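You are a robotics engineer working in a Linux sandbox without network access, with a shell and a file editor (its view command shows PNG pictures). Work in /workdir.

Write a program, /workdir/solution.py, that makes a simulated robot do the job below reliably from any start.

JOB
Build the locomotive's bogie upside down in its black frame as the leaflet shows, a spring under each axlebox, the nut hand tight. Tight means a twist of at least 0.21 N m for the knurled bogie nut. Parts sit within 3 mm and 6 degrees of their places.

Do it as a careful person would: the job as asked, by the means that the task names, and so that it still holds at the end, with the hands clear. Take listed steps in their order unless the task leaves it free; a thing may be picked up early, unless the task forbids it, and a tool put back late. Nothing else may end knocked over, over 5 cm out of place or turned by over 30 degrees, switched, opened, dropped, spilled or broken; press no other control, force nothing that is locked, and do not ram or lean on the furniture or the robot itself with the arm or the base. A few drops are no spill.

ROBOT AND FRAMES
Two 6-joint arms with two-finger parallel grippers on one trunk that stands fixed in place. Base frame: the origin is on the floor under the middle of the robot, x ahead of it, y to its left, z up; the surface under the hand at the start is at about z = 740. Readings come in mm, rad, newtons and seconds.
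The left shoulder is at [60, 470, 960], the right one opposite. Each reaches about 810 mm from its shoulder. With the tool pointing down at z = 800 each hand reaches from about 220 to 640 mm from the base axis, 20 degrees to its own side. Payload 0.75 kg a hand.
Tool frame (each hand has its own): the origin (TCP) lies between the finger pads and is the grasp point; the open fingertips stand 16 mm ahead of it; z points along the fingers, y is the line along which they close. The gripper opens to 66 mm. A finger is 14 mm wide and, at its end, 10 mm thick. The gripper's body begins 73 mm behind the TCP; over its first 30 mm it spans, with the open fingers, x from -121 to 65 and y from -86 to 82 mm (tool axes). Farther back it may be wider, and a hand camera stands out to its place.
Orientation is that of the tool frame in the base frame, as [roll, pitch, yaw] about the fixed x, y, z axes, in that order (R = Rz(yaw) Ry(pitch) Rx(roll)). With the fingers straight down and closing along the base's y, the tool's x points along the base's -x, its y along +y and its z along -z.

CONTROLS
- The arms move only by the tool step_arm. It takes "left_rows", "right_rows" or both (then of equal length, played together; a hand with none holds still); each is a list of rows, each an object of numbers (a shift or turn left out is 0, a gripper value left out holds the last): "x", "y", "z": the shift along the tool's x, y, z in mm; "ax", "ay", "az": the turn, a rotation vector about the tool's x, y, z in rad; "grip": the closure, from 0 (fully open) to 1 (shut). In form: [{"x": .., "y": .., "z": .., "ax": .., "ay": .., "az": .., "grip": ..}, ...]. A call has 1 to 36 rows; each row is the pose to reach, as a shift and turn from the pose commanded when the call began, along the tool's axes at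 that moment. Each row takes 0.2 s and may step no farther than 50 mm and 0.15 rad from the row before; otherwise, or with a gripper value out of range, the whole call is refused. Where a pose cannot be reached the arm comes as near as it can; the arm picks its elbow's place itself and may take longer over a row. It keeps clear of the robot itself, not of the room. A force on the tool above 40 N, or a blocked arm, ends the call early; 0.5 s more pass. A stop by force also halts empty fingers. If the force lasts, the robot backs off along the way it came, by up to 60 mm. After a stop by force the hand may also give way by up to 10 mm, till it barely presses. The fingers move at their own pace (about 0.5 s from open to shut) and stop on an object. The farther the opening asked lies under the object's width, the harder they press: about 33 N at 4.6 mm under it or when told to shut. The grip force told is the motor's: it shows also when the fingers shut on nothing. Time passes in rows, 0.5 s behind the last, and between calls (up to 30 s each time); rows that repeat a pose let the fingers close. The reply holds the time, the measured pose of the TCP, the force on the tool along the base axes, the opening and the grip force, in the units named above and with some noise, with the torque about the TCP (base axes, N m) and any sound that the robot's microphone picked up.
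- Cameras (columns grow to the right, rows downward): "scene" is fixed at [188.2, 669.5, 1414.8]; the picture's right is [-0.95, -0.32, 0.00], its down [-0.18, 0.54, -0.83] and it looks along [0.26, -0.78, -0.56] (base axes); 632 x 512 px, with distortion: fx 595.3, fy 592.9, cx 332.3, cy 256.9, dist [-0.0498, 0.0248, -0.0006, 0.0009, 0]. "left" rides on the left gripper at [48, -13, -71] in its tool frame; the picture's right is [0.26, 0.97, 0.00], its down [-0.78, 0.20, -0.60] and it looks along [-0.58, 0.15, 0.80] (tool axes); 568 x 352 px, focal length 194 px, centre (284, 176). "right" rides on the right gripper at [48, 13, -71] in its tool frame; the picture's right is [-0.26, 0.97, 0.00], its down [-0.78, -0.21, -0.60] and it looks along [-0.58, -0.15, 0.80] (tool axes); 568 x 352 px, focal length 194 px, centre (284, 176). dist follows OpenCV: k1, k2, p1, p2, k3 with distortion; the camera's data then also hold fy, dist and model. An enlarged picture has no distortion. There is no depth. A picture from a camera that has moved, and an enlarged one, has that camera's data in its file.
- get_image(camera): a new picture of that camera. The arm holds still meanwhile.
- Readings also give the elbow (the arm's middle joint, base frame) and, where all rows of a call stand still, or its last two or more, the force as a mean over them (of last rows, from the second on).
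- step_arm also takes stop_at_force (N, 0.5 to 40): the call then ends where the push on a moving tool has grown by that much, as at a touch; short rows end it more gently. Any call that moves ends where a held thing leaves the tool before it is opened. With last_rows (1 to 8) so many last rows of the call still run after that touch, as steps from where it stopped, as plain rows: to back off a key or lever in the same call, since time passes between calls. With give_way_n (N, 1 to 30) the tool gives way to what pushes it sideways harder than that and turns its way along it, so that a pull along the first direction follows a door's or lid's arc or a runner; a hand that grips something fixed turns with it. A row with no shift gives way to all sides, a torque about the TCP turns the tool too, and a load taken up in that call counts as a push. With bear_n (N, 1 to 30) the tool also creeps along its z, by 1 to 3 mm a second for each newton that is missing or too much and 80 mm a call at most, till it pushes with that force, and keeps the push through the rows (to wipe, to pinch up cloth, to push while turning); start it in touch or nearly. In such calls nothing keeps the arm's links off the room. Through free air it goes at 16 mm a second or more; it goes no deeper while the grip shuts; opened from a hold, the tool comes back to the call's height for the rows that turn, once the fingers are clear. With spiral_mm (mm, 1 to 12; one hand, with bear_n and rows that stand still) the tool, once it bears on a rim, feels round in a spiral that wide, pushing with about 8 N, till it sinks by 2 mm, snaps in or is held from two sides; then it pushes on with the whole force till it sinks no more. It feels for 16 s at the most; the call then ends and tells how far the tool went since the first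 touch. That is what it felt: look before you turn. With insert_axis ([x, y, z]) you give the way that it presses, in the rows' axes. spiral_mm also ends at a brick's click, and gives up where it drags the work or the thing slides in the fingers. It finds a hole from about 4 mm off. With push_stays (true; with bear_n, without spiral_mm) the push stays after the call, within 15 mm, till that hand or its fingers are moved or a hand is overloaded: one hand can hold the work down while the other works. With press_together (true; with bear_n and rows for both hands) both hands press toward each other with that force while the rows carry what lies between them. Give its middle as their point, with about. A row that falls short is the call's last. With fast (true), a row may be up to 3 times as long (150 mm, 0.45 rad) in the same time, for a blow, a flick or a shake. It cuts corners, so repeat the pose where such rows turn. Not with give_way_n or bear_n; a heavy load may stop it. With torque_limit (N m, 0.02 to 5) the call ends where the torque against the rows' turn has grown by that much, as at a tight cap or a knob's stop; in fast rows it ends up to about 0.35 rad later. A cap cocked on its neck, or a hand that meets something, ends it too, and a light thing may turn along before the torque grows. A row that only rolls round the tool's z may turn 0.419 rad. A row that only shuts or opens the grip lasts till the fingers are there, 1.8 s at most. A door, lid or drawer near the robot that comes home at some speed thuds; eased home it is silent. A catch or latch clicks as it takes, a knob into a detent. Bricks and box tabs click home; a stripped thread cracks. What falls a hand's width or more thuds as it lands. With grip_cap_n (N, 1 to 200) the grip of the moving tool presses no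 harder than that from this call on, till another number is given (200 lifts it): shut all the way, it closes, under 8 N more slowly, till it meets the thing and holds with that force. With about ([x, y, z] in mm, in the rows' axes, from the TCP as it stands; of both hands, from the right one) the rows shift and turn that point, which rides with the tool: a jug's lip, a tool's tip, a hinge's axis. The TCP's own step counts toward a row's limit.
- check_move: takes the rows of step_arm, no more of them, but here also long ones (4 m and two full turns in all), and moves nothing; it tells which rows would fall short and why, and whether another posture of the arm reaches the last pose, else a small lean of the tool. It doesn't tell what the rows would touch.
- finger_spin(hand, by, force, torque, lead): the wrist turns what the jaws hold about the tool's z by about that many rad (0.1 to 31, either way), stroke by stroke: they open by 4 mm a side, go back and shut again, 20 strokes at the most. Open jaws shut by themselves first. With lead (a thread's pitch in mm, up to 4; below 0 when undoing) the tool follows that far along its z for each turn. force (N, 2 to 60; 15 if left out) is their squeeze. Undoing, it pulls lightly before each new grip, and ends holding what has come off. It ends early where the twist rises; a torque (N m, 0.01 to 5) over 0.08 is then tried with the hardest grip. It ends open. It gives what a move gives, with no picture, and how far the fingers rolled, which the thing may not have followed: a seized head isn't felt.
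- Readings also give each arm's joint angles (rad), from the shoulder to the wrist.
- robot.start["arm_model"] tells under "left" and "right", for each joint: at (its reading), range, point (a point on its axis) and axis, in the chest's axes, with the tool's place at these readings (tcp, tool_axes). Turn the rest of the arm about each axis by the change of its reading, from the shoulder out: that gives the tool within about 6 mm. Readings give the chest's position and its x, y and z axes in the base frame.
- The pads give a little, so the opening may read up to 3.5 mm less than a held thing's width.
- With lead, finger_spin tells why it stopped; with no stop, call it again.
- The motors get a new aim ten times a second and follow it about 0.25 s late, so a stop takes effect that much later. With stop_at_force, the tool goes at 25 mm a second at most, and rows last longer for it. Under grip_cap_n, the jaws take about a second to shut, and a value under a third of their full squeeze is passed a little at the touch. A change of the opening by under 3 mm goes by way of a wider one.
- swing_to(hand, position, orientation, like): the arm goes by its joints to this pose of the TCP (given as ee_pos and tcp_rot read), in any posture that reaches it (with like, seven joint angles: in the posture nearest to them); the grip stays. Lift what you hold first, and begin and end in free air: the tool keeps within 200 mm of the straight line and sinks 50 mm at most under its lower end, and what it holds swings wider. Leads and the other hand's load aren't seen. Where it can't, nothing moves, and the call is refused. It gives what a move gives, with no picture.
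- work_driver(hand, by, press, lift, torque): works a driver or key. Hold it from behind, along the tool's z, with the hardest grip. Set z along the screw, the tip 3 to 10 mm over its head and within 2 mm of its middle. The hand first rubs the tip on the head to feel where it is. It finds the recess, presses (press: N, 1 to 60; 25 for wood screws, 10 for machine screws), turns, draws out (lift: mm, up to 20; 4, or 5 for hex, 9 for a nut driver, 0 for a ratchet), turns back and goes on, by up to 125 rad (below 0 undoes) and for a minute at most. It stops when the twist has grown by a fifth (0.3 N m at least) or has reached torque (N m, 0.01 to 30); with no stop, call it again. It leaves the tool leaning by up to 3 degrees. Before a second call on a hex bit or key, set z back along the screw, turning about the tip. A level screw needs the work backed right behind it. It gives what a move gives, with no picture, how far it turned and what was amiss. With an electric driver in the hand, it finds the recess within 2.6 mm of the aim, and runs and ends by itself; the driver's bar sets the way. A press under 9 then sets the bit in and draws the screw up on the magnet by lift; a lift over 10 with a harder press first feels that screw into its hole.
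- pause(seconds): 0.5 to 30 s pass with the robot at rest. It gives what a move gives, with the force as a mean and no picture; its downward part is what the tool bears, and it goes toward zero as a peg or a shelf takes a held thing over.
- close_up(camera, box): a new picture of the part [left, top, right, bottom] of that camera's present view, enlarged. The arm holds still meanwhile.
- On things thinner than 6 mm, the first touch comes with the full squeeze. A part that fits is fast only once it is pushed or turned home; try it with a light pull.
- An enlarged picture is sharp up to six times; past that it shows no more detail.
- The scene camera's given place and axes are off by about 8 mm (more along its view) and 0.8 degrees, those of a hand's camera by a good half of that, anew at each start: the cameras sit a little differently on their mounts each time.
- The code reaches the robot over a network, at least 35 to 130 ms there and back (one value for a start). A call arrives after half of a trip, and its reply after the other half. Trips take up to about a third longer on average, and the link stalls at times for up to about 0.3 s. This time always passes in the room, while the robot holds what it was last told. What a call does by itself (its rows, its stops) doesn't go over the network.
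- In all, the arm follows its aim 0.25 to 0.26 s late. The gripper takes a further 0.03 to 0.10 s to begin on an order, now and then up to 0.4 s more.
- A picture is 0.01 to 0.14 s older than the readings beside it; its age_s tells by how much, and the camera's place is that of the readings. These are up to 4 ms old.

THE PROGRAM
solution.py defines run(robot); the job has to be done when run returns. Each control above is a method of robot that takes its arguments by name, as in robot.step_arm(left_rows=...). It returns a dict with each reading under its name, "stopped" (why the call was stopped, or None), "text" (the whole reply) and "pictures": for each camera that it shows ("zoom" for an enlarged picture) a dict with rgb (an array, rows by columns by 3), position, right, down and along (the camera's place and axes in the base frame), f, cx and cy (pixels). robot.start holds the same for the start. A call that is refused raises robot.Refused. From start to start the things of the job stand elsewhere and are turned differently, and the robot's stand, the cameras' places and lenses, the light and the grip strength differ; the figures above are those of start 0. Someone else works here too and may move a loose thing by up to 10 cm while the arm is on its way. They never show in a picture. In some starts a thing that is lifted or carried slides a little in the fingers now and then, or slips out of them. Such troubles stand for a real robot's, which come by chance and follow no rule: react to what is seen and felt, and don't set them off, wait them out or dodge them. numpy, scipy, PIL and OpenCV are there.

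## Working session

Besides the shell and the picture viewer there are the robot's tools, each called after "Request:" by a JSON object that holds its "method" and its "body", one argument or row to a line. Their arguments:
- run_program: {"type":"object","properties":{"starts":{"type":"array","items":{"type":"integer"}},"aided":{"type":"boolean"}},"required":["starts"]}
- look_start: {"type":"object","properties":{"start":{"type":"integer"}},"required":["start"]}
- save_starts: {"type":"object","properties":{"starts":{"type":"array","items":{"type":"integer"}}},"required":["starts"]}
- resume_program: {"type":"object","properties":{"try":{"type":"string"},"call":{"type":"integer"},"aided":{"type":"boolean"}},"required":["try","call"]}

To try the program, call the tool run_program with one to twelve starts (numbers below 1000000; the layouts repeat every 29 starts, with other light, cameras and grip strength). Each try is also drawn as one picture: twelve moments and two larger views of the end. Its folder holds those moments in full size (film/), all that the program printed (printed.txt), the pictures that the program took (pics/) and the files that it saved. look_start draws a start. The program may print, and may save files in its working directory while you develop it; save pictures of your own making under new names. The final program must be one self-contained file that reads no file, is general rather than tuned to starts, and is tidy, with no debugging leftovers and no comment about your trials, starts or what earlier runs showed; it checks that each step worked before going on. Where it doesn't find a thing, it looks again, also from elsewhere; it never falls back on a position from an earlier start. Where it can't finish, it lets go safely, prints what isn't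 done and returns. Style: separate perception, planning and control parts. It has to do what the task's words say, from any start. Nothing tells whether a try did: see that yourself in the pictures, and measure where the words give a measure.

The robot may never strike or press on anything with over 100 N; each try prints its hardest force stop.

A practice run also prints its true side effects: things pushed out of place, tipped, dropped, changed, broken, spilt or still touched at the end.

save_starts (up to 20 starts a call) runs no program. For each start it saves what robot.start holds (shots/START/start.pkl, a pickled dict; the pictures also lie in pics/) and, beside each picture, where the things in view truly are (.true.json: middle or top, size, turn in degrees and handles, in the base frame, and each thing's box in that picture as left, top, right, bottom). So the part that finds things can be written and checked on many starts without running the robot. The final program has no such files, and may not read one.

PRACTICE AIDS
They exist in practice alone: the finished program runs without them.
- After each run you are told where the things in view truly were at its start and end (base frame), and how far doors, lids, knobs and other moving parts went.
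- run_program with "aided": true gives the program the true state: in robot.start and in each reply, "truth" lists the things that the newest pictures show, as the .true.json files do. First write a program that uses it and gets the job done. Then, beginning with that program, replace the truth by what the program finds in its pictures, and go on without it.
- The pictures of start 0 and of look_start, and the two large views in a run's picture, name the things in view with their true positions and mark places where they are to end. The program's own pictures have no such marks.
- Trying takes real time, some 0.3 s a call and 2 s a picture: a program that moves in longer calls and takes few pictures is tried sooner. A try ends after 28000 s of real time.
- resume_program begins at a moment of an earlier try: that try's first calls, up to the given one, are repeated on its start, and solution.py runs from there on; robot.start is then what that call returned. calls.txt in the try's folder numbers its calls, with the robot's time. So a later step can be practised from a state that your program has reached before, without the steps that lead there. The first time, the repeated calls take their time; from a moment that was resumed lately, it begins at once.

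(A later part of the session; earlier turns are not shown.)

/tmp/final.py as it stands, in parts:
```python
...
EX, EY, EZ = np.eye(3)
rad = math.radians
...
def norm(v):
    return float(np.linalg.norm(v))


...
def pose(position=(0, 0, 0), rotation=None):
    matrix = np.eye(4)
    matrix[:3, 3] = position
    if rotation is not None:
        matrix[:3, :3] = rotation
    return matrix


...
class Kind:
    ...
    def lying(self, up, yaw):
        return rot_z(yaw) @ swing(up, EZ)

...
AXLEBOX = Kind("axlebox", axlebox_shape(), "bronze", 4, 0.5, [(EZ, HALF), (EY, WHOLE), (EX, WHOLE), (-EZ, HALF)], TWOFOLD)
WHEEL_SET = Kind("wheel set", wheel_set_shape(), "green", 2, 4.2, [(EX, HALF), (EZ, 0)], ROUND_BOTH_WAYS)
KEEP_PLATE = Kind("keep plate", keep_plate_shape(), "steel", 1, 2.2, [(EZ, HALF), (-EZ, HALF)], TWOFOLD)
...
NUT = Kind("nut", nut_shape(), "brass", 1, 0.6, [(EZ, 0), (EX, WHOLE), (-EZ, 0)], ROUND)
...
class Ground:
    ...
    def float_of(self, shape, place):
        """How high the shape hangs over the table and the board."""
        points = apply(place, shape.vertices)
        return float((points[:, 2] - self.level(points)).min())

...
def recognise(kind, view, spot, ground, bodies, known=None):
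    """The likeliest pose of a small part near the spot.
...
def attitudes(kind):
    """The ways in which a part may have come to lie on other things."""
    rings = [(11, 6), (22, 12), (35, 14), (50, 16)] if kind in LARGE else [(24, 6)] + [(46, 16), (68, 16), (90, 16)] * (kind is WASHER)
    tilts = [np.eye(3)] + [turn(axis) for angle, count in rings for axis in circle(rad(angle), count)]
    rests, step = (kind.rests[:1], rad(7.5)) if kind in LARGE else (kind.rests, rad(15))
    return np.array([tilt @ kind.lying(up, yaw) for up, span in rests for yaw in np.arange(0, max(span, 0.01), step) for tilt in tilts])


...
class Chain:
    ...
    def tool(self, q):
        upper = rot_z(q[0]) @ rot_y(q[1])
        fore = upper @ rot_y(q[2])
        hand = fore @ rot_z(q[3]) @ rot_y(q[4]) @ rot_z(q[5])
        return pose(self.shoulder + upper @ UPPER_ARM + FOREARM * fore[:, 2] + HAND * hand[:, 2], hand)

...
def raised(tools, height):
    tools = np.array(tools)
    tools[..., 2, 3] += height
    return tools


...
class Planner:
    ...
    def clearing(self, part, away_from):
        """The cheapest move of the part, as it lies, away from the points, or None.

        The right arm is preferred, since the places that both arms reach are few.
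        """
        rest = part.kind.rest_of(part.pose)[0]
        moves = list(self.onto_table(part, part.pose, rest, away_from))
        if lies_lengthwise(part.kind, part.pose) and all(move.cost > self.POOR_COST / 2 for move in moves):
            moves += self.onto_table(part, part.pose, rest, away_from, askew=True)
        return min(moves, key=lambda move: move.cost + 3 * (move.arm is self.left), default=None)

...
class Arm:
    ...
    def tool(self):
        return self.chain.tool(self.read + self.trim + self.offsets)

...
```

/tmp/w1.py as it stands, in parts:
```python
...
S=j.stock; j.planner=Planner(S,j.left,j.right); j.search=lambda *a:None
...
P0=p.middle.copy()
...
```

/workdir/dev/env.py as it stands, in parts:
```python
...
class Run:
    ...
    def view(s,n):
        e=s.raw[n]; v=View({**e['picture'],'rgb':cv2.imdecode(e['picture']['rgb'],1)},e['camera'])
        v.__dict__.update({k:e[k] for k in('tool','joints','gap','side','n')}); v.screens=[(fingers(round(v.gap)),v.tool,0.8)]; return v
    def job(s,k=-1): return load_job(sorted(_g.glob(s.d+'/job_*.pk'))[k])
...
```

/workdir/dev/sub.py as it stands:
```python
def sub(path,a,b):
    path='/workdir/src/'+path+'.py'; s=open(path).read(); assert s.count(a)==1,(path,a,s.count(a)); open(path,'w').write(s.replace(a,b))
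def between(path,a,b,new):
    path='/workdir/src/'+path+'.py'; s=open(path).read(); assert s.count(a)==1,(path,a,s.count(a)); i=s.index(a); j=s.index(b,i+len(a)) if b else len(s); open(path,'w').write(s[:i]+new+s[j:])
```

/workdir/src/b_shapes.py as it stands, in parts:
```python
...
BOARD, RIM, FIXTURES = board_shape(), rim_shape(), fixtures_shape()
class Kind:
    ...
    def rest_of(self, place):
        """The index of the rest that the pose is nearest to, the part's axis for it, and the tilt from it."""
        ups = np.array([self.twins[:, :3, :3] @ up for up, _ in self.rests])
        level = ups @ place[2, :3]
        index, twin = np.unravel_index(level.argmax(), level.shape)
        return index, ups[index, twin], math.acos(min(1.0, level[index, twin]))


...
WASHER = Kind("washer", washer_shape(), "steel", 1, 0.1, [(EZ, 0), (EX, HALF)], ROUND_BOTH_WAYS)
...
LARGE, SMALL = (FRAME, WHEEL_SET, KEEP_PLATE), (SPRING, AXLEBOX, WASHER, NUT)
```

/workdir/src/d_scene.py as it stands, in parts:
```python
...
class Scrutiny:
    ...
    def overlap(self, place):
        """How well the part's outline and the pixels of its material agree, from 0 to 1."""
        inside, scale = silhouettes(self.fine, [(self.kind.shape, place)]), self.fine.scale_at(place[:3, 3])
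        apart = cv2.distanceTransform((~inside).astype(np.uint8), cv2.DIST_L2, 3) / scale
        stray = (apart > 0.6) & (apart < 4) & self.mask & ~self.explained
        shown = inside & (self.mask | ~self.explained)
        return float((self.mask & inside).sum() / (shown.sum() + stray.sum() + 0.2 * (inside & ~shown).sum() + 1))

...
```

View /tmp/a.png

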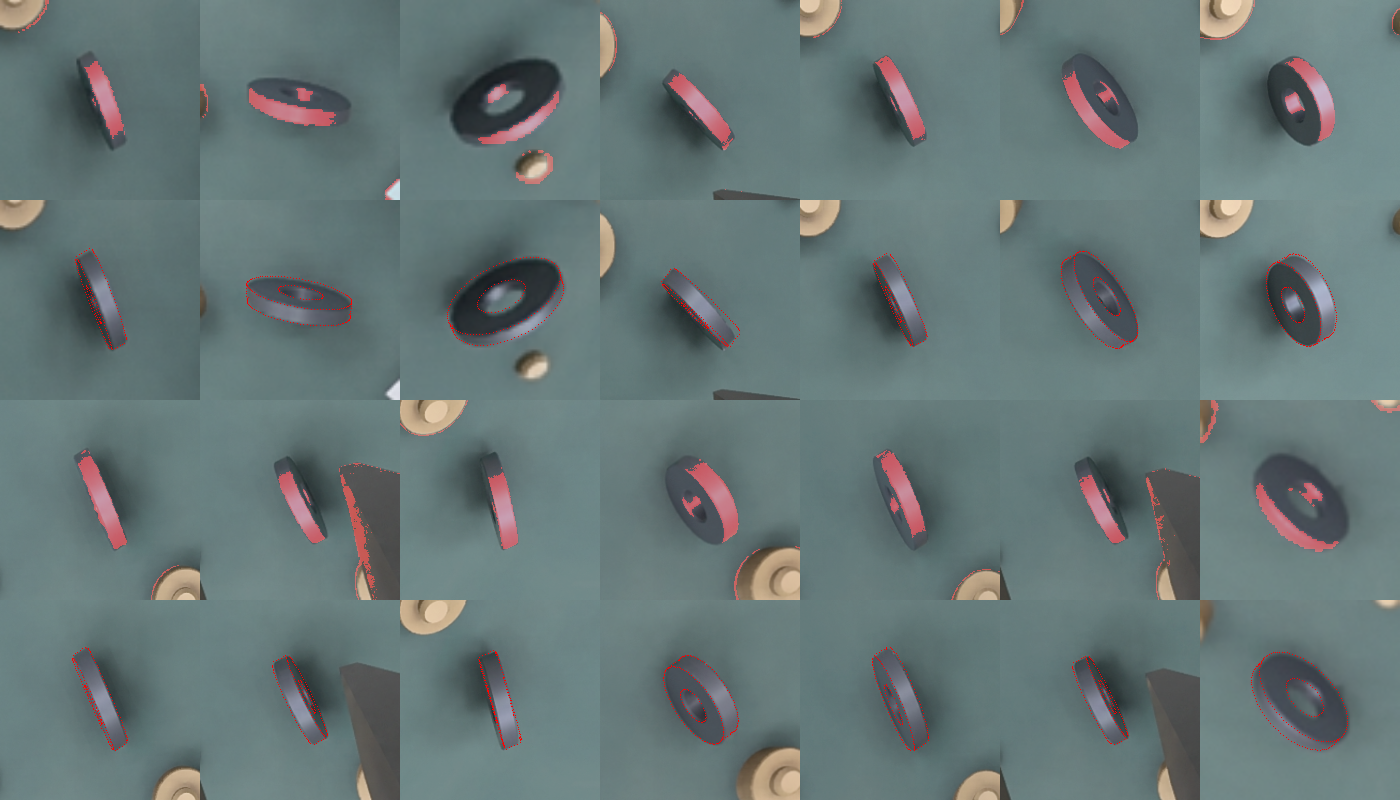

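```bash
cd /workdir; python3 - <<'E'
exec(open('dev/sub.py').read())
sub('d_scene','''        shown = inside & (self.mask | ~self.explained)
        return float((self.mask & inside).sum() /''','''        mask, tone = self.mask, self.fine.tone.mean(2)
        if self.kind is WASHER and WASHER.rest_of(place)[0]:  # on its edge, a washer has its faces in the shade
            mask = mask | (tone < np.median(tone) - 0.12) & ~self.explained
        shown = inside & (mask | ~self.explained)
        return float((mask & inside).sum() /''')
E
python3 /tmp/w2.py | tail -14 &
cat > /tmp/w3.py <<'E'
exec(open('/workdir/dev/env.py').read())
import time
t=time.time(); res=[]
for r in ('070_119','070_120','070_121','070_123','070_124','070_125','070_126','070_127','069_107','069_108','069_109','069_110'):
    if time.time()-t>45: break
    R=Run(r); j=R.job(0); S=j.stock; n0=int(sorted(_g.glob(R.d+'/job_*.pk'))[0][-7:-3]) 
    big=[p.body for p in S.parts if p.kind in LARGE]+[(RIM,S.ground.board)]
    first=[f for f in R.fits if f[1] in('washer','spring') and f[0]<65 and f[0] in R.raw]
    for f in first:
        v=R.view(f[0]); P=f[2]
        if norm(P[:3,3]-v.tool[:3,3])<30: continue
        a=recognise(WASHER,v,P[:3,3],S.ground,big)
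        res.append((r,f[0],f[1],round(f[3],2),int(WASHER.rest_of(a.pose)[0]),round(a.score,2),np.round(getattr(a,'parts',0),2)))
print(len(res)); print('standing',sorted([x for x in res if x[4]],key=lambda x:-x[5])[:8])
print('true washers',[(x[3],x[4],x[5]) for x in res if x[2]=='washer' and x[3]>0.6])
E
python3 /tmp/w3.py; wait
```

```text
645 1 0.79 [0.66 0.94] [409. -78. 761.] 121 0.1
651 1 0.81 [0.68 0.97] [408. -72. 761.] 122 0.1
720 1 0.87 [0.84 0.92] [408. -70. 761.] 118 0.1
767 1 0.62 [0.45 0.87] [408. -75. 761.] 125 0.1
771 1 0.75 [0.57 0.97] [407. -79. 761.] 120 0.1
778 1 0.78 [0.61 1.  ] [407. -80. 761.] 119 0.1
783 1 0.81 [0.68 0.97] [408. -81. 761.] 121 0.1
825 1 0.69 [0.48 0.99] [405. -83. 761.] 121 0.1
828 1 0.82 [0.69 0.97] [406. -78. 761.] 120 0.1
891 1 0.72 [0.55 0.94] [415. -83. 761.] 124 0.1
897 1 0.83 [0.69 1.  ] [402. -83. 761.] 123 0.1
977 1 0.75 [0.57 1.  ] [407. -85. 761.] 120 0.1
980 1 0.8 [0.66 0.96] [406. -78. 761.] 121 0.1
1010 1 0.86 [0.76 0.99] [401. -74. 761.] 122 0.1
168
standing [('070_123', 60, 'spring', 0.59, 1, 0.7, array([0.56, 0.88])), ('069_109', 38, 'spring', 0.35, 1, 0.63, array([0.71, 0.55])), ('070_119', 37, 'spring', 0.87, 1, 0.62, array([0.43, 0.9 ])), ('070_127', 26, 'washer', 0.25, 1, 0.61, array([0.62, 0.61])), ('069_109', 27, 'washer', 0.4, 1, 0.57, array([0.61, 0.54])), ('069_109', 62, 'spring', 0.59, 1, 0.57, array([0.38, 0.85])), ('070_126', 61, 'spring', 0.57, 1, 0.56, array([0.36, 0.88])), ('070_126', 63, 'spring', 0.59, 1, 0.54, array([0.37, 0.8 ]))]
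true washers [(0.91, 0, 0.86), (0.9, 0, 0.85), (0.84, 0, 0.77), (0.89, 0, 0.84), (0.93, 0, 0.86), (0.88, 0, 0.82), (0.89, 0, 0.83), (0.89, 0, 0.84), (0.88, 0, 0.82), (0.89, 0, 0.84), (0.89, 0, 0.84), (0.9, 0, 0.84)]
```

```bash
cd /workdir; grep -n "rests\|rest_of\|levelled" src/d_stray.py src/f_room.py src/g_arm.py src/h_eyes.py src/d_calib.py | cut -c1-200; sed -n 420,575p src/f_task.py | grep -n "rest" | cut -c1-200; sed -n 45,60p src/d_stray.py; sed -n 84,96p src/d_stray.py; python3 dev/build.py final; cp solution.py /tmp/final.py; python3 /tmp/lint.py | head -3; diff /tmp/final_071.py solution.py
```

```text
src/d_stray.py:53:    rests, step = (kind.rests[:1], rad(7.5)) if kind in LARGE else (kind.rests, rad(15))
src/d_stray.py:54:    return np.array([tilt @ kind.lying(up, yaw) for up, span in rests for yaw in np.arange(0, max(span, 0.01), step) for tilt in tilts])
src/h_eyes.py:265:                    log("  ASTRAY", kind.name, [view.n for view in near], part.score, apply(inverse(stock.frame.pose), part.middle), np.degrees(kind.rest_of(part.pose)[2]), truth_nea
73:            rest = [thing for thing in near if thing is not other]
74:            move, its_cost = self.plan(part, seat, ignoring=rest)
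76:                near, wanted = rest, move
151:        for rest in range(len(part.kind.rests)):
152:            move = self.best_move(held.arm, part, held.start, rest, *self.free_sites(held.arm, part, rest), held=held)
    axis, point = np.unravel_index(merits.argmax(), merits.shape)
    return Fit(pose(points[point, 0], swing(EZ, axes[axis])), 1.3 * float(merits.max()), 0)


def attitudes(kind):
    """The ways in which a part may have come to lie on other things."""
    rings = [(11, 6), (22, 12), (35, 14), (50, 16)] if kind in LARGE else [(24, 6)] + [(46, 16), (68, 16), (90, 16)] * (kind is WASHER)
    tilts = [np.eye(3)] + [turn(axis) for angle, count in rings for axis in circle(rad(angle), count)]
    rests, step = (kind.rests[:1], rad(7.5)) if kind in LARGE else (kind.rests, rad(15))
    return np.array([tilt @ kind.lying(up, yaw) for up, span in rests for yaw in np.arange(0, max(span, 0.01), step) for tilt in tilts])


@functools.lru_cache(maxsize=None)
def filling(shape):
    """Points that are well spread inside the shape."""
    points = np.stack(np.meshgrid(*map(np.arange, shape.low + 1, shape.high, (2, 2, 2))), -1).reshape(-1, 3)
        """How much each pixel's surroundings suggest the part: by their colour, or by edges that nothing explains."""
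        kind, size = self.kind, 0.42 * self.kind.shape.radius * view.scale_at(self.stock.frame.middle + 40 * EZ)
        mask = self.stock.ground.pixels_of(kind.material, view) & ~silhouettes(view, own_fingers(view), 3)
        if kind is SPRING:
            mask = (wires(view, self.stock.frame.middle + 20 * EZ) > 0.15) & self.over_table(view)
            mask = 1.5 * (mask & ~silhouettes(view, self.glinting + own_fingers(view), 2))
        elif kind is WASHER:
            view = copy.copy(view)
            view.maps = None
            discount(view, self.bodies)
            mask = closed(mask, 3) * np.max(view.maps, 0)[EDGE_MAP_RIM:-EDGE_MAP_RIM, EDGE_MAP_RIM:-EDGE_MAP_RIM]
        else:
            mask &= ~silhouettes(view, self.alike, 2)
3460 lines
unused local fit_coil merit 1377
longest 140 0
455         self.tone = cv2.GaussianBlur(np.log(rgb.astype(np.float32) + 25), (0, 0), 0.9)
437c437
< WASHER = Kind("washer", washer_shape(), "steel", 1, 0.1, [(EZ, 0)], ROUND_BOTH_WAYS)
---
> WASHER = Kind("washer", washer_shape(), "steel", 1, 0.1, [(EZ, 0), (EX, HALF)], ROUND_BOTH_WAYS)
1089,1090c1089,1093
<         shown = inside & (self.mask | ~self.explained)
<         return float((self.mask & inside).sum() / (shown.sum() + stray.sum() + 0.2 * (inside & ~shown).sum() + 1))
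---
>         mask, tone = self.mask, self.fine.tone.mean(2)
>         if self.kind is WASHER and WASHER.rest_of(place)[0]:  # on its edge, a washer has its faces in the shade
>             mask = mask | (tone < np.median(tone) - 0.12) & ~self.explained
>         shown = inside & (mask | ~self.explained)
>         return float((mask & inside).sum() / (shown.sum() + stray.sum() + 0.2 * (inside & ~shown).sum() + 1))
```

```bash
cd /workdir; python3 - <<'E'
exec(open('dev/sub.py').read())
sub('d_scene','''        mask, tone = self.mask, self.fine.tone.mean(2)
        if self.kind is WASHER and WASHER.rest_of(place)[0]:  # on its edge, a washer has its faces in the shade
''','''        mask = self.mask
        if self.kind is WASHER and WASHER.rest_of(place)[0]:  # on its edge, a washer has its faces in the shade
            tone = self.fine.tone.mean(2)
''')
sub('d_stray','''    rests, step = (kind.rests[:1], rad(7.5)) if kind in LARGE else (kind.rests, rad(15))
''','''    rests, step = kind.rests[:1] if kind in (*LARGE, WASHER) else kind.rests, rad(7.5 if kind in LARGE else 15)
''')
sub('f_task','''        """The cheapest move of the part, as it lies, away from the points, or None.

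        The right arm is preferred, since the places that both arms reach are few.
        """
        rest = part.kind.rest_of(part.pose)[0]
''','''        """The cheapest move of the part, as it lies, away from the points, or None.

        The right arm is preferred, since the places that both arms reach are few. A washer is always laid flat.
        """
        rest = 0 if part.kind is WASHER else part.kind.rest_of(part.pose)[0]
''')
E
cat >> /tmp/w1.py <<'E'
print([len(attitudes(k)) for k in (WASHER,NUT,AXLEBOX,WHEEL_SET,KEEP_PLATE)])
p.pose=pose(P0+(21,25,0),WASHER.lying(EX,0.3)); p.pose=raised(p.pose,-S.ground.float_of(*p.body))
m=j.planner.clearing(p,[p.middle]); print(m and (WASHER.rest_of(m.goal),m.cost))
E
timeout 100 python3 /tmp/w1.py | cut -c1-200 & python3 /tmp/w2.py | tail -14 | cut -c1-12 | tr '\n' ';'; wait; sed -n 565,575p src/f_task.py; python3 dev/build.py final; cp solution.py /tmp/final.py; python3 /tmp/lint.py | head -3; python3 -c "import ast;ast.parse(open('solution.py').read())"; rm -rf /tmp/src_072; cp -r src /tmp/src_072
```

```text
645 1 0.79 [;651 1 0.81 [;720 1 0.87 [;767 1 0.62 [;771 1 0.75 [;778 1 0.78 [;783 1 0.81 [;825 1 0.69 [;828 1 0.82 [;891 1 0.72 [;897 1 0.83 [;977 1 0.75 [;980 1 0.8 [0;1010 1 0.86 ;14
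washer [370.89 -22.05 760.  ] [ 422.6  -205.3   740.52]
(21, 25) 0.3 1.0 ['right washer table rest0 c3.8 lean[30. 50.] w23 g[ 4.5  0.  13.6] z0.5', 'right washer seat rest0 c2.0 lean[0. 1.] w23 g[ 0.   0.  14.6] z64.9']
(21, 25) 1.9 1.2 ['left washer table rest0 c3.7 lean[30. 50.] w23 g[ 4.5  0.  13.6] z0.5', 'right washer seat rest0 c2.0 lean[0. 1.] w23 g[-0.   0.  14.6] z64.9']
(60, -10) 1.0 0.5 ['right washer table rest0 c4.0 lean[30. 40.] w23 g[-2.5  0.  13.6] z0.0', 'right washer seat rest0 c2.0 lean[0. 1.] w23 g[ 0.   0.  14.6] z64.9']
(-60, -60) 2.5 3.2 ['right washer table rest1 c0.9 lean[15.  0.] w23 g[ 0.   0.  12.3] z0.0', 'right washer seat rest0 c4.9 lean[52. 37.] w23 g[-4.5  0.  13.6] z64.9']
(30, 150) 0.0 0.5 ['left washer table rest0 c3.6 lean[30. 50.] w23 g[ 4.5  0.  13.6] z0.5', 'right washer seat rest0 c2.0 lean[0. 1.] w23 g[-0.   0.  14.6] z64.9']
[55, 182, 504, 1176, 1176]
((np.int64(0), array([0., 0., 1.]), 0.17453292519943253), np.float64(3.715712723871332))
        return cost[0] < max(6.0, move.cost + 2) and height > -0.5 and move.arm.chain.slack(move.pick) > 0

    def setting_aside(self, held):
        """A move that puts what the hand holds on a free place, or else back where it lay."""
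        part = held.part
        for rest in range(len(part.kind.rests)):
            move = self.best_move(held.arm, part, held.start, rest, *self.free_sites(held.arm, part, rest), held=held)
            if move:
                return move
        held.goal, held.release, held.seat = held.start, held.opening, None
        return held
3461 lines
unused local fit_coil merit 1378
longest 140 0
455         self.tone = cv2.GaussianBlur(np.log(rgb.astype(np.float32) + 25), (0, 0), 0.9)
```

Request:
{"method": "run_program", "body": {
  "starts": [140,142,143,144,145,146,147,148,149,150,151],
  "aided": false
}}

```text
start 140: the program ran to its end; ended at 1262 s after 784 calls; force stops 1, the hardest at 40 N; side effects: none; picture: runs/072_start140/film.png
truly, at the start (base frame, mm): bogie frame middle [457.0, -347.0, 779.0], turned 84.0 degrees; bogie spring middle [377.0, 172.0, 757.0], turned 12.0 degrees; bronze axlebox middle [475.0, 211.0, 751.0], turned 172.0 degrees; bogie spring middle [321.0, 87.0, 747.0], turned 175.0 degrees; bronze axlebox middle [395.0, -204.0, 749.0], turned 108.0 degrees; bogie spring middle [342.0, -179.0, 747.0], turned -13.0 degrees; bronze axlebox middle [327.0, -47.0, 749.0], turned -33.0 degrees; bogie spring middle [428.0, 137.0, 757.0], turned 7.0 degrees; bronze axlebox middle [516.0, -164.0, 761.0], turned 18.0 degrees; wheel set middle [588.0, 159.0, 784.0], turned 92.0 degrees; wheel set middle [545.0, 14.0, 791.0], turned -90.0 degrees; keep plate middle [525.0, -100.0, 764.0], turned 0.0 degrees; thick washer middle [387.0, -95.0, 760.0], turned -90.0 degrees; knurled bogie nut middle [332.0, 32.0, 749.0], turned 36.0 degrees; bogie parts board middle [487.0, -5.0, 766.0], turned -90.0 degrees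; bogie leaflet middle [779.0, -178.0, 873.0], turned -82.0 degrees
truly, at the end (base frame, mm): bogie frame middle [456.0, -348.0, 779.0], turned 84.0 degrees; bogie spring middle [480.0, -411.0, 761.0], turned -124.0 degrees; bronze axlebox middle [480.0, -411.0, 779.0], turned 84.0 degrees; bronze axlebox middle [492.0, -292.0, 779.0], turned 84.0 degrees; bogie spring middle [420.0, -404.0, 761.0], turned 33.0 degrees; bronze axlebox middle [420.0, -404.0, 779.0], turned 84.0 degrees; wheel set middle [450.0, -407.0, 784.0], turned 84.0 degrees; wheel set middle [462.0, -289.0, 784.0], turned -96.0 degrees; keep plate middle [457.0, -348.0, 796.0], turned 84.0 degrees; thick washer middle [456.0, -348.0, 802.0], turned -96.0 degrees; knurled bogie nut middle [456.0, -348.0, 813.0], turned 58.0 degrees; pivot pin middle [510.0, 480.0, 761.0], turned -90.0 degrees; valve bonnet middle [513.0, 415.0, 768.0], turned -90.0 degrees; whistle parts board middle [549.0, 465.0, 753.0], turned -90.0 degrees; green t-shirt middle [507.0, -659.0, 773.0]; spacer sleeve middle [583.0, 430.0, 771.0], turned -90.0 degrees
The bogie is built and its nut is tight.

start 142: the program ran to its end; ended at 1285 s after 766 calls; force stops 1, the hardest at 40 N; side effects: none; picture: runs/072_start142/film.png
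truly, at the start (base frame, mm): bogie frame middle [450.0, -330.0, 779.0], turned -16.0 degrees; bogie spring middle [346.0, 235.0, 747.0], turned 8.0 degrees; bronze axlebox middle [283.0, -32.0, 751.0], turned -96.0 degrees; bogie spring middle [280.0, 180.0, 747.0], turned 139.0 degrees; bronze axlebox middle [335.0, -163.0, 751.0], turned 53.0 degrees; bogie spring middle [292.0, 138.0, 747.0], turned -143.0 degrees; bronze axlebox middle [277.0, 105.0, 749.0], turned -107.0 degrees; bogie spring middle [323.0, -119.0, 757.0], turned -126.0 degrees; bronze axlebox middle [322.0, 194.0, 761.0], turned -11.0 degrees; wheel set middle [521.0, 283.0, 779.0], turned 91.0 degrees; wheel set middle [495.0, 64.0, 791.0], turned -90.0 degrees; keep plate middle [475.0, -50.0, 764.0], turned 0.0 degrees; thick washer middle [337.0, -45.0, 760.0], turned -90.0 degrees; knurled bogie nut middle [486.0, -150.0, 749.0], turned -131.0 degrees; bogie parts board middle [437.0, 45.0, 766.0], turned -90.0 degrees; whistle disc middle [459.0, 343.0, 758.0], turned -90.0 degrees
truly, at the end (base frame, mm): bogie frame middle [450.0, -329.0, 779.0], turned -16.0 degrees; bogie spring middle [499.0, -375.0, 761.0], turned -36.0 degrees; bronze axlebox middle [384.0, -342.0, 779.0], turned -16.0 degrees; bronze axlebox middle [400.0, -284.0, 779.0], turned -16.0 degrees; bronze axlebox middle [516.0, -318.0, 779.0], turned 164.0 degrees; wheel set middle [507.0, -347.0, 784.0], turned 164.0 degrees; wheel set middle [392.0, -314.0, 784.0], turned -16.0 degrees; keep plate middle [450.0, -329.0, 796.0], turned 163.0 degrees; thick washer middle [450.0, -330.0, 802.0], turned -121.0 degrees; knurled bogie nut middle [450.0, -329.0, 813.0], turned 144.0 degrees; valve bonnet middle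 [463.0, 465.0, 768.0], turned -90.0 degrees; pivot pin middle [460.0, 530.0, 761.0], turned -90.0 degrees; copper washer middle [463.0, 400.0, 759.0], turned -90.0 degrees; green t-shirt middle [457.0, -609.0, 773.0]; whistle disc middle [459.0, 343.0, 758.0], turned -90.0 degrees; whistle bell middle [533.0, 415.0, 773.0], turned -90.0 degrees
The bogie is built and its nut is tight.

start 143: the program ran to its end; ended at 1269 s after 788 calls; force stops 0; side effects: none; picture: runs/072_start143/film.png
truly, at the start (base frame, mm): bogie frame middle [481.0, -375.0, 779.0], turned 111.0 degrees; bogie spring middle [379.0, 65.0, 747.0], turned -13.0 degrees; bronze axlebox middle [543.0, 178.0, 751.0], turned 146.0 degrees; bogie spring middle [405.0, 106.0, 757.0], turned 67.0 degrees; bronze axlebox middle [653.0, 147.0, 751.0], turned -139.0 degrees; bogie spring middle [410.0, -246.0, 747.0], turned 28.0 degrees; bronze axlebox middle [462.0, 63.0, 761.0], turned 139.0 degrees; bogie spring middle [438.0, -182.0, 757.0], turned 102.0 degrees; bronze axlebox middle [379.0, -30.0, 749.0], turned -65.0 degrees; wheel set middle [595.0, 69.0, 791.0], turned -90.0 degrees; wheel set middle [595.0, -36.0, 791.0], turned -90.0 degrees; keep plate middle [575.0, -150.0, 764.0], turned 0.0 degrees; thick washer middle [437.0, -145.0, 760.0], turned -90.0 degrees; knurled bogie nut middle [389.0, -138.0, 750.0], turned -6.0 degrees; bogie parts board middle [537.0, -55.0, 766.0], turned -90.0 degrees; whistle disc middle [559.0, 243.0, 758.0], turned -90.0 degrees
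truly, at the end (base frame, mm): bogie frame middle [481.0, -375.0, 779.0], turned 111.0 degrees; bronze axlebox middle [475.0, -442.0, 779.0], turned 111.0 degrees; bogie spring middle [531.0, -419.0, 761.0], turned -60.0 degrees; bronze axlebox middle [531.0, -420.0, 779.0], turned 111.0 degrees; bronze axlebox middle [487.0, -308.0, 779.0], turned 111.0 degrees; bronze axlebox middle [432.0, -330.0, 779.0], turned 111.0 degrees; wheel set middle [459.0, -319.0, 784.0], turned 111.0 degrees; wheel set middle [502.0, -431.0, 784.0], turned -69.0 degrees; keep plate middle [481.0, -375.0, 796.0], turned 111.0 degrees; thick washer middle [482.0, -375.0, 802.0], turned -114.0 degrees; knurled bogie nut middle [481.0, -375.0, 813.0], turned -10.0 degrees; pivot pin middle [560.0, 430.0, 761.0], turned -90.0 degrees; valve bonnet middle [563.0, 365.0, 768.0], turned -90.0 degrees; whistle parts board middle [599.0, 415.0, 753.0], turned -90.0 degrees; copper washer middle [563.0, 300.0, 759.0], turned -90.0 degrees; spacer sleeve middle [633.0, 380.0, 771.0], turned -90.0 degrees
The bogie is built and its nut is tight.

start 144: the program ran to its end; ended at 1363 s after 868 calls; force stops 0; side effects: none; picture: runs/072_start144/film.png
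truly, at the start (base frame, mm): bogie frame middle [415.0, -285.0, 779.0], turned -154.0 degrees; bogie spring middle [328.0, -87.0, 747.0], turned 118.0 degrees; bronze axlebox middle [475.0, 158.0, 761.0], turned 26.0 degrees; bogie spring middle [335.0, 207.0, 747.0], turned 80.0 degrees; bronze axlebox middle [496.0, -120.0, 761.0], turned -138.0 degrees; bogie spring middle [635.0, 153.0, 747.0], turned -13.0 degrees; bronze axlebox middle [466.0, 245.0, 751.0], turned 89.0 degrees; bogie spring middle [317.0, 249.0, 747.0], turned -141.0 degrees; bronze axlebox middle [366.0, -114.0, 761.0], turned -90.0 degrees; wheel set middle [572.0, 277.0, 779.0], turned 81.0 degrees; wheel set middle [545.0, 64.0, 791.0], turned -90.0 degrees; keep plate middle [525.0, -50.0, 764.0], turned 0.0 degrees; thick washer middle [387.0, -45.0, 760.0], turned -90.0 degrees; knurled bogie nut middle [319.0, -44.0, 749.0], turned 89.0 degrees; bogie parts board middle [487.0, 45.0, 766.0], turned -90.0 degrees; whistle disc middle [509.0, 343.0, 758.0], turned -90.0 degrees
truly, at the end (base frame, mm): bogie frame middle [414.0, -285.0, 779.0], turned -154.0 degrees; bronze axlebox middle [347.0, -284.0, 779.0], turned 26.0 degrees; bogie spring middle [481.0, -286.0, 761.0], turned -76.0 degrees; bogie spring middle [347.0, -284.0, 761.0], turned 132.0 degrees; bronze axlebox middle [455.0, -232.0, 779.0], turned -154.0 degrees; wheel set middle [359.0, -310.0, 784.0], turned 26.0 degrees; wheel set middle [469.0, -259.0, 784.0], turned -154.0 degrees; keep plate middle [414.0, -285.0, 796.0], turned 26.0 degrees; thick washer middle [414.0, -285.0, 802.0], turned -110.0 degrees; knurled bogie nut middle [414.0, -285.0, 813.0], turned 65.0 degrees; valve bonnet middle [513.0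, 465.0, 768.0], turned -90.0 degrees; pivot pin middle [510.0, 530.0, 761.0], turned -90.0 degrees; green t-shirt middle [507.0, -609.0, 773.0]; copper washer middle [513.0, 400.0, 759.0], turned -90.0 degrees; whistle disc middle [509.0, 343.0, 758.0], turned -90.0 degrees; whistle parts board middle [549.0, 515.0, 753.0], turned -90.0 degrees
The bogie is built and its nut is tight.

start 145: the program ran to its end; ended at 1356 s after 848 calls; force stops 0; side effects: none; picture: runs/072_start145/film.png
truly, at the start (base frame, mm): bogie frame middle [499.0, -334.0, 779.0], turned -14.0 degrees; bogie spring middle [357.0, 21.0, 757.0], turned 173.0 degrees; bronze axlebox middle [377.0, 73.0, 761.0], turned -30.0 degrees; bogie spring middle [283.0, 34.0, 746.0], turned -90.0 degrees; bronze axlebox middle [509.0, -159.0, 751.0], turned 3.0 degrees; bogie spring middle [385.0, 112.0, 757.0], turned -91.0 degrees; bronze axlebox middle [587.0, 23.0, 751.0], turned -115.0 degrees; bogie spring middle [283.0, 67.0, 746.0], turned -90.0 degrees; bronze axlebox middle [413.0, 204.0, 761.0], turned 25.0 degrees; wheel set middle [514.0, 220.0, 783.0], turned 138.0 degrees; wheel set middle [495.0, 64.0, 791.0], turned -90.0 degrees; keep plate middle [475.0, -50.0, 764.0], turned 0.0 degrees; thick washer middle [337.0, -45.0, 760.0], turned -90.0 degrees; knurled bogie nut middle [322.0, -259.0, 749.0], turned 37.0 degrees; bogie parts board middle [437.0, 45.0, 766.0], turned -90.0 degrees; whistle disc middle [459.0, 343.0, 758.0], turned -90.0 degrees
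truly, at the end (base frame, mm): bogie frame middle [499.0, -335.0, 779.0], turned -14.0 degrees; bronze axlebox middle [448.0, -291.0, 779.0], turned 166.0 degrees; bogie spring middle [448.0, -291.0, 761.0], turned -151.0 degrees; bronze axlebox middle [433.0, -349.0, 779.0], turned -14.0 degrees; wheel set middle [557.0, -350.0, 784.0], turned 166.0 degrees; wheel set middle [440.0, -321.0, 784.0], turned -14.0 degrees; keep plate middle [499.0, -335.0, 796.0], turned -14.0 degrees; thick washer middle [498.0, -335.0, 802.0], turned -120.0 degrees; knurled bogie nut middle [499.0, -335.0, 813.0], turned 3.0 degrees; valve bonnet middle [463.0, 465.0, 768.0], turned -90.0 degrees; pivot pin middle [460.0, 530.0, 761.0], turned -90.0 degrees; copper washer middle [463.0, 400.0, 759.0], turned -90.0 degrees; green t-shirt middle [457.0, -609.0, 773.0]; whistle disc middle [459.0, 343.0, 758.0], turned -90.0 degrees; whistle bell middle [533.0, 415.0, 773.0], turned -90.0 degrees; spacer sleeve middle [533.0, 480.0, 771.0], turned -90.0 degrees
The bogie is built and its nut is tight.

start 146: the program ran to its end; ended at 1358 s after 837 calls; force stops 1, the hardest at 40 N; side effects: none; picture: runs/072_start146/film.png
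truly, at the start (base frame, mm): bogie frame middle [538.0, -312.0, 779.0], turned -115.0 degrees; bronze axlebox middle [397.0, 54.0, 761.0], turned -69.0 degrees; bogie spring middle [346.0, 20.0, 747.0], turned -72.0 degrees; bronze axlebox middle [450.0, 248.0, 749.0], turned -171.0 degrees; bogie spring middle [525.0, -142.0, 747.0], turned 34.0 degrees; bronze axlebox middle [333.0, 136.0, 751.0], turned 109.0 degrees; bogie spring middle [579.0, -166.0, 747.0], turned -35.0 degrees; bronze axlebox middle [395.0, 99.0, 761.0], turned -168.0 degrees; wheel set middle [545.0, 169.0, 791.0], turned -90.0 degrees; wheel set middle [545.0, 64.0, 791.0], turned -90.0 degrees; keep plate middle [525.0, -50.0, 764.0], turned 0.0 degrees; thick washer middle [387.0, -45.0, 760.0], turned -90.0 degrees; knurled bogie nut middle [347.0, -176.0, 749.0], turned 84.0 degrees; bogie parts board middle [487.0, 45.0, 766.0], turned -90.0 degrees; green t-shirt middle [507.0, -609.0, 773.0]; bogie leaflet middle [779.0, -193.0, 873.0], turned -87.0 degrees
truly, at the end (base frame, mm): bogie frame middle [537.0, -312.0, 779.0], turned -115.0 degrees; bronze axlebox middle [535.0, -245.0, 779.0], turned -115.0 degrees; bogie spring middle [535.0, -245.0, 761.0], turned -7.0 degrees; bronze axlebox middle [485.0, -354.0, 779.0], turned 65.0 degrees; bronze axlebox middle [589.0, -270.0, 779.0], turned 65.0 degrees; bronze axlebox middle [540.0, -379.0, 779.0], turned -115.0 degrees; wheel set middle [512.0, -367.0, 784.0], turned -115.0 degrees; wheel set middle [561.0, -258.0, 784.0], turned 65.0 degrees; keep plate middle [537.0, -312.0, 796.0], turned -114.0 degrees; thick washer middle [537.0, -312.0, 802.0], turned -115.0 degrees; knurled bogie nut middle [537.0, -312.0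, 813.0], turned 24.0 degrees; valve bonnet middle [513.0, 465.0, 768.0], turned -90.0 degrees; pivot pin middle [510.0, 530.0, 761.0], turned -90.0 degrees; copper washer middle [513.0, 400.0, 759.0], turned -90.0 degrees; green t-shirt middle [507.0, -609.0, 773.0]; whistle disc middle [509.0, 343.0, 758.0], turned -90.0 degrees
The bogie is built and its nut is tight.

start 147: the program ran to its end; ended at 1443 s after 912 calls; force stops 0; side effects: none; picture: runs/072_start147/film.png
truly, at the start (base frame, mm): bogie frame middle [512.0, -227.0, 779.0], turned 10.0 degrees; bogie spring middle [343.0, -9.0, 747.0], turned -158.0 degrees; bronze axlebox middle [400.0, 175.0, 761.0], turned 74.0 degrees; bogie spring middle [341.0, 114.0, 747.0], turned 149.0 degrees; bronze axlebox middle [642.0, 153.0, 751.0], turned 94.0 degrees; bogie spring middle [345.0, 199.0, 746.0], turned 90.0 degrees; bronze axlebox middle [427.0, 104.0, 761.0], turned -15.0 degrees; bogie spring middle [323.0, -105.0, 747.0], turned 114.0 degrees; bronze axlebox middle [317.0, 238.0, 751.0], turned -118.0 degrees; wheel set middle [545.0, 169.0, 791.0], turned -90.0 degrees; wheel set middle [545.0, 64.0, 791.0], turned -90.0 degrees; keep plate middle [525.0, -50.0, 764.0], turned 0.0 degrees; thick washer middle [387.0, -45.0, 760.0], turned -90.0 degrees; knurled bogie nut middle [479.0, -128.0, 759.0], turned 7.0 degrees; bogie parts board middle [487.0, 45.0, 766.0], turned -90.0 degrees; whistle disc middle [509.0, 343.0, 758.0], turned -90.0 degrees
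truly, at the end (base frame, mm): bogie frame middle [512.0, -227.0, 779.0], turned 10.0 degrees; bronze axlebox middle [576.0, -246.0, 779.0], turned -171.0 degrees; bogie spring middle [448.0, -207.0, 761.0], turned -50.0 degrees; bronze axlebox middle [458.0, -266.0, 779.0], turned 9.0 degrees; bogie spring middle [458.0, -267.0, 761.0], turned 40.0 degrees; bronze axlebox middle [566.0, -187.0, 779.0], turned 9.0 degrees; bogie spring middle [566.0, -188.0, 761.0], turned 79.0 degrees; bronze axlebox middle [448.0, -208.0, 779.0], turned -170.0 degrees; wheel set middle [453.0, -236.0, 784.0], turned 10.0 degrees; wheel set middle [572.0, -216.0, 784.0], turned 9.0 degrees; keep plate middle [512.0, -227.0, 796.0], turned 10.0 degrees; thick washer middle [512.0, -227.0, 802.0], turned -125.0 degrees; knurled bogie nut middle [512.0, -227.0, 813.0], turned -46.0 degrees; valve bonnet middle [513.0, 465.0, 768.0], turned -90.0 degrees; pivot pin middle [510.0, 530.0, 761.0], turned -90.0 degrees; copper washer middle [513.0, 400.0, 759.0], turned -90.0 degrees
The bogie is built and its nut is tight.

start 148: the program ran to its end; ended at 1136 s after 704 calls; force stops 0; side effects: none; picture: runs/072_start148/film.png
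truly, at the start (base frame, mm): bogie frame middle [393.0, -369.0, 779.0], turned -94.0 degrees; bogie spring middle [261.0, -135.0, 747.0], turned 82.0 degrees; bronze axlebox middle [407.0, 32.0, 761.0], turned 99.0 degrees; bogie spring middle [279.0, -59.0, 747.0], turned -13.0 degrees; bronze axlebox middle [475.0, -166.0, 761.0], turned -131.0 degrees; bogie spring middle [511.0, -232.0, 747.0], turned 158.0 degrees; bronze axlebox middle [568.0, -198.0, 756.0], turned -121.0 degrees; bogie spring middle [580.0, 87.0, 747.0], turned 152.0 degrees; bronze axlebox middle [290.0, 179.0, 751.0], turned -26.0 degrees; wheel set middle [495.0, 119.0, 791.0], turned -90.0 degrees; wheel set middle [495.0, 14.0, 791.0], turned -90.0 degrees; keep plate middle [475.0, -100.0, 764.0], turned 0.0 degrees; thick washer middle [337.0, -95.0, 760.0], turned -90.0 degrees; knurled bogie nut middle [378.0, -166.0, 759.0], turned 178.0 degrees; bogie parts board middle [437.0, -5.0, 766.0], turned -90.0 degrees; whistle disc middle [459.0, 293.0, 758.0], turned -90.0 degrees
truly, at the end (base frame, mm): bogie frame middle [393.0, -369.0, 779.0], turned -94.0 degrees; bronze axlebox middle [426.0, -311.0, 779.0], turned 86.0 degrees; bogie spring middle [358.0, -427.0, 761.0], turned -143.0 degrees; bronze axlebox middle [419.0, -431.0, 779.0], turned -94.0 degrees; bronze axlebox middle [359.0, -427.0, 779.0], turned -94.0 degrees; wheel set middle [396.0, -309.0, 784.0], turned -94.0 degrees; wheel set middle [389.0, -429.0, 784.0], turned 86.0 degrees; keep plate middle [392.0, -369.0, 796.0], turned -94.0 degrees; thick washer middle [392.0, -369.0, 802.0], turned -154.0 degrees; knurled bogie nut middle [393.0, -369.0, 813.0], turned 109.0 degrees; pivot pin middle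 [460.0, 480.0, 761.0], turned -90.0 degrees; valve bonnet middle [463.0, 415.0, 768.0], turned -90.0 degrees; copper washer middle [463.0, 350.0, 759.0], turned -90.0 degrees; whistle parts board middle [499.0, 465.0, 753.0], turned -90.0 degrees; spacer sleeve middle [533.0, 430.0, 771.0], turned -90.0 degrees; whistle bell middle [533.0, 365.0, 773.0], turned -90.0 degrees
The bogie is built and its nut is tight.

start 149: the program ran to its end; ended at 1323 s after 809 calls; force stops 0; side effects: none; picture: runs/072_start149/film.png
truly, at the start (base frame, mm): bogie frame middle [405.0, -324.0, 779.0], turned -48.0 degrees; bogie spring middle [524.0, 31.0, 757.0], turned -3.0 degrees; bronze axlebox middle [392.0, 154.0, 761.0], turned -180.0 degrees; bogie spring middle [477.0, -148.0, 746.0], turned -174.0 degrees; bronze axlebox middle [580.0, 215.0, 758.0], turned -167.0 degrees; bogie spring middle [594.0, 134.0, 747.0], turned -140.0 degrees; bronze axlebox middle [293.0, 90.0, 757.0], turned -176.0 degrees; bogie spring middle [537.0, -115.0, 757.0], turned 84.0 degrees; bronze axlebox middle [414.0, -144.0, 758.0], turned 87.0 degrees; wheel set middle [477.0, 268.0, 779.0], turned 94.0 degrees; wheel set middle [435.0, 113.0, 789.0], turned -90.0 degrees; keep plate middle [475.0, -50.0, 764.0], turned 0.0 degrees; thick washer middle [337.0, -45.0, 760.0], turned -90.0 degrees; knurled bogie nut middle [334.0, -171.0, 749.0], turned -26.0 degrees; bogie parts board middle [437.0, 45.0, 766.0], turned -90.0 degrees; whistle disc middle [459.0, 343.0, 758.0], turned -90.0 degrees
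truly, at the end (base frame, mm): bogie frame middle [405.0, -324.0, 779.0], turned -49.0 degrees; bronze axlebox middle [421.0, -389.0, 779.0], turned 131.0 degrees; bronze axlebox middle [388.0, -259.0, 779.0], turned 131.0 degrees; bronze axlebox middle [343.0, -298.0, 779.0], turned -49.0 degrees; wheel set middle [443.0, -370.0, 784.0], turned -49.0 degrees; wheel set middle [365.0, -279.0, 784.0], turned -49.0 degrees; keep plate middle [405.0, -324.0, 796.0], turned -49.0 degrees; thick washer middle [405.0, -324.0, 802.0], turned -109.0 degrees; knurled bogie nut middle [405.0, -324.0, 813.0], turned -52.0 degrees; valve bonnet middle [463.0, 465.0, 768.0], turned -90.0 degrees; pivot pin middle [460.0, 530.0, 761.0], turned -90.0 degrees; copper washer middle [463.0, 400.0, 759.0], turned -90.0 degrees; green t-shirt middle [457.0, -609.0, 773.0]; whistle disc middle [459.0, 343.0, 758.0], turned -90.0 degrees; whistle bell middle [533.0, 415.0, 773.0], turned -90.0 degrees; spacer sleeve middle [533.0, 480.0, 771.0], turned -90.0 degrees
The bogie is built and its nut is tight.

start 150: the program ran to its end; ended at 1049 s after 698 calls; force stops 0; side effects: none; picture: runs/072_start150/film.png
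truly, at the start (base frame, mm): bogie frame middle [458.0, -433.0, 779.0], turned 80.0 degrees; bogie spring middle [376.0, 39.0, 757.0], turned 127.0 degrees; bronze axlebox middle [321.0, 106.0, 761.0], turned -166.0 degrees; bogie spring middle [278.0, -268.0, 747.0], turned 121.0 degrees; bronze axlebox middle [315.0, 45.0, 761.0], turned 21.0 degrees; bogie spring middle [368.0, 105.0, 757.0], turned 139.0 degrees; bronze axlebox middle [519.0, -252.0, 751.0], turned 8.0 degrees; bogie spring middle [394.0, -209.0, 757.0], turned -110.0 degrees; bronze axlebox middle [399.0, -12.0, 761.0], turned 27.0 degrees; wheel set middle [547.0, 140.0, 779.0], turned 73.0 degrees; wheel set middle [495.0, -36.0, 791.0], turned -90.0 degrees; keep plate middle [475.0, -150.0, 764.0], turned 0.0 degrees; thick washer middle [337.0, -145.0, 760.0], turned -90.0 degrees; knurled bogie nut middle [312.0, -334.0, 749.0], turned -101.0 degrees; bogie parts board middle [437.0, -55.0, 766.0], turned -90.0 degrees; green t-shirt middle [457.0, -709.0, 773.0]
truly, at the end (base frame, mm): bogie frame middle [457.0, -434.0, 779.0], turned 80.0 degrees; bogie spring middle [418.0, -487.0, 761.0], turned 147.0 degrees; bronze axlebox middle [477.0, -498.0, 779.0], turned 80.0 degrees; bronze axlebox middle [418.0, -488.0, 779.0], turned 80.0 degrees; bogie spring middle [477.0, -498.0, 761.0], turned -142.0 degrees; bronze axlebox middle [497.0, -379.0, 779.0], turned 80.0 degrees; wheel set middle [449.0, -493.0, 784.0], turned 80.0 degrees; wheel set middle [467.0, -374.0, 784.0], turned -100.0 degrees; keep plate middle [457.0, -433.0, 796.0], turned -100.0 degrees; thick washer middle [458.0, -433.0, 802.0], turned -147.0 degrees; knurled bogie nut middle [457.0, -434.0, 813.0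], turned -161.0 degrees; pivot pin middle [460.0, 430.0, 761.0], turned -90.0 degrees; valve bonnet middle [463.0, 365.0, 768.0], turned -90.0 degrees; whistle parts board middle [499.0, 415.0, 753.0], turned -90.0 degrees; spacer sleeve middle [533.0, 380.0, 771.0], turned -90.0 degrees; acorn nut middle [539.0, 437.0, 763.0], turned -90.0 degrees
The bogie is built and its nut is tight.

start 151: the program ran to its end; ended at 1067 s after 658 calls; force stops 0; side effects: none; picture: runs/072_start151/film.png
truly, at the start (base frame, mm): bogie frame middle [366.0, -264.0, 779.0], turned 10.0 degrees; bogie spring middle [287.0, 65.0, 747.0], turned 30.0 degrees; bronze axlebox middle [294.0, 143.0, 758.0], turned -25.0 degrees; bogie spring middle [341.0, 51.0, 757.0], turned -148.0 degrees; bronze axlebox middle [412.0, -165.0, 749.0], turned -152.0 degrees; bogie spring middle [553.0, -188.0, 747.0], turned 8.0 degrees; bronze axlebox middle [396.0, 251.0, 751.0], turned -164.0 degrees; bogie spring middle [382.0, 24.0, 757.0], turned -117.0 degrees; bronze axlebox middle [341.0, -173.0, 751.0], turned 44.0 degrees; wheel set middle [536.0, 194.0, 783.0], turned -172.0 degrees; wheel set middle [495.0, 64.0, 791.0], turned -90.0 degrees; keep plate middle [475.0, -50.0, 764.0], turned 0.0 degrees; thick washer middle [337.0, -45.0, 760.0], turned -90.0 degrees; knurled bogie nut middle [278.0, 21.0, 749.0], turned 79.0 degrees; bogie parts board middle [437.0, 45.0, 766.0], turned -90.0 degrees; bogie leaflet middle [721.0, -183.0, 873.0], turned -81.0 degrees
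truly, at the end (base frame, mm): bogie frame middle [366.0, -263.0, 779.0], turned 10.0 degrees; bronze axlebox middle [302.0, -244.0, 779.0], turned -170.0 degrees; bronze axlebox middle [311.0, -303.0, 779.0], turned -171.0 degrees; bronze axlebox middle [420.0, -224.0, 779.0], turned 10.0 degrees; wheel set middle [306.0, -273.0, 784.0], turned -171.0 degrees; wheel set middle [424.0, -255.0, 784.0], turned 9.0 degrees; keep plate middle [365.0, -263.0, 796.0], turned 9.0 degrees; thick washer middle [365.0, -263.0, 802.0], turned -96.0 degrees; knurled bogie nut middle [366.0, -263.0, 813.0], turned 92.0 degrees; valve bonnet middle [463.0, 465.0, 768.0], turned -90.0 degrees; pivot pin middle [460.0, 530.0, 761.0], turned -90.0 degrees; copper washer middle [463.0, 400.0, 759.0], turned -90.0 degrees; green t-shirt middle [457.0, -609.0, 773.0]; whistle disc middle [459.0, 343.0, 758.0], turned -90.0 degrees; whistle bell middle [533.0, 415.0, 773.0], turned -90.0 degrees; spacer sleeve middle [533.0, 480.0, 771.0], turned -90.0 degrees
The bogie is built and its nut is tight.
```

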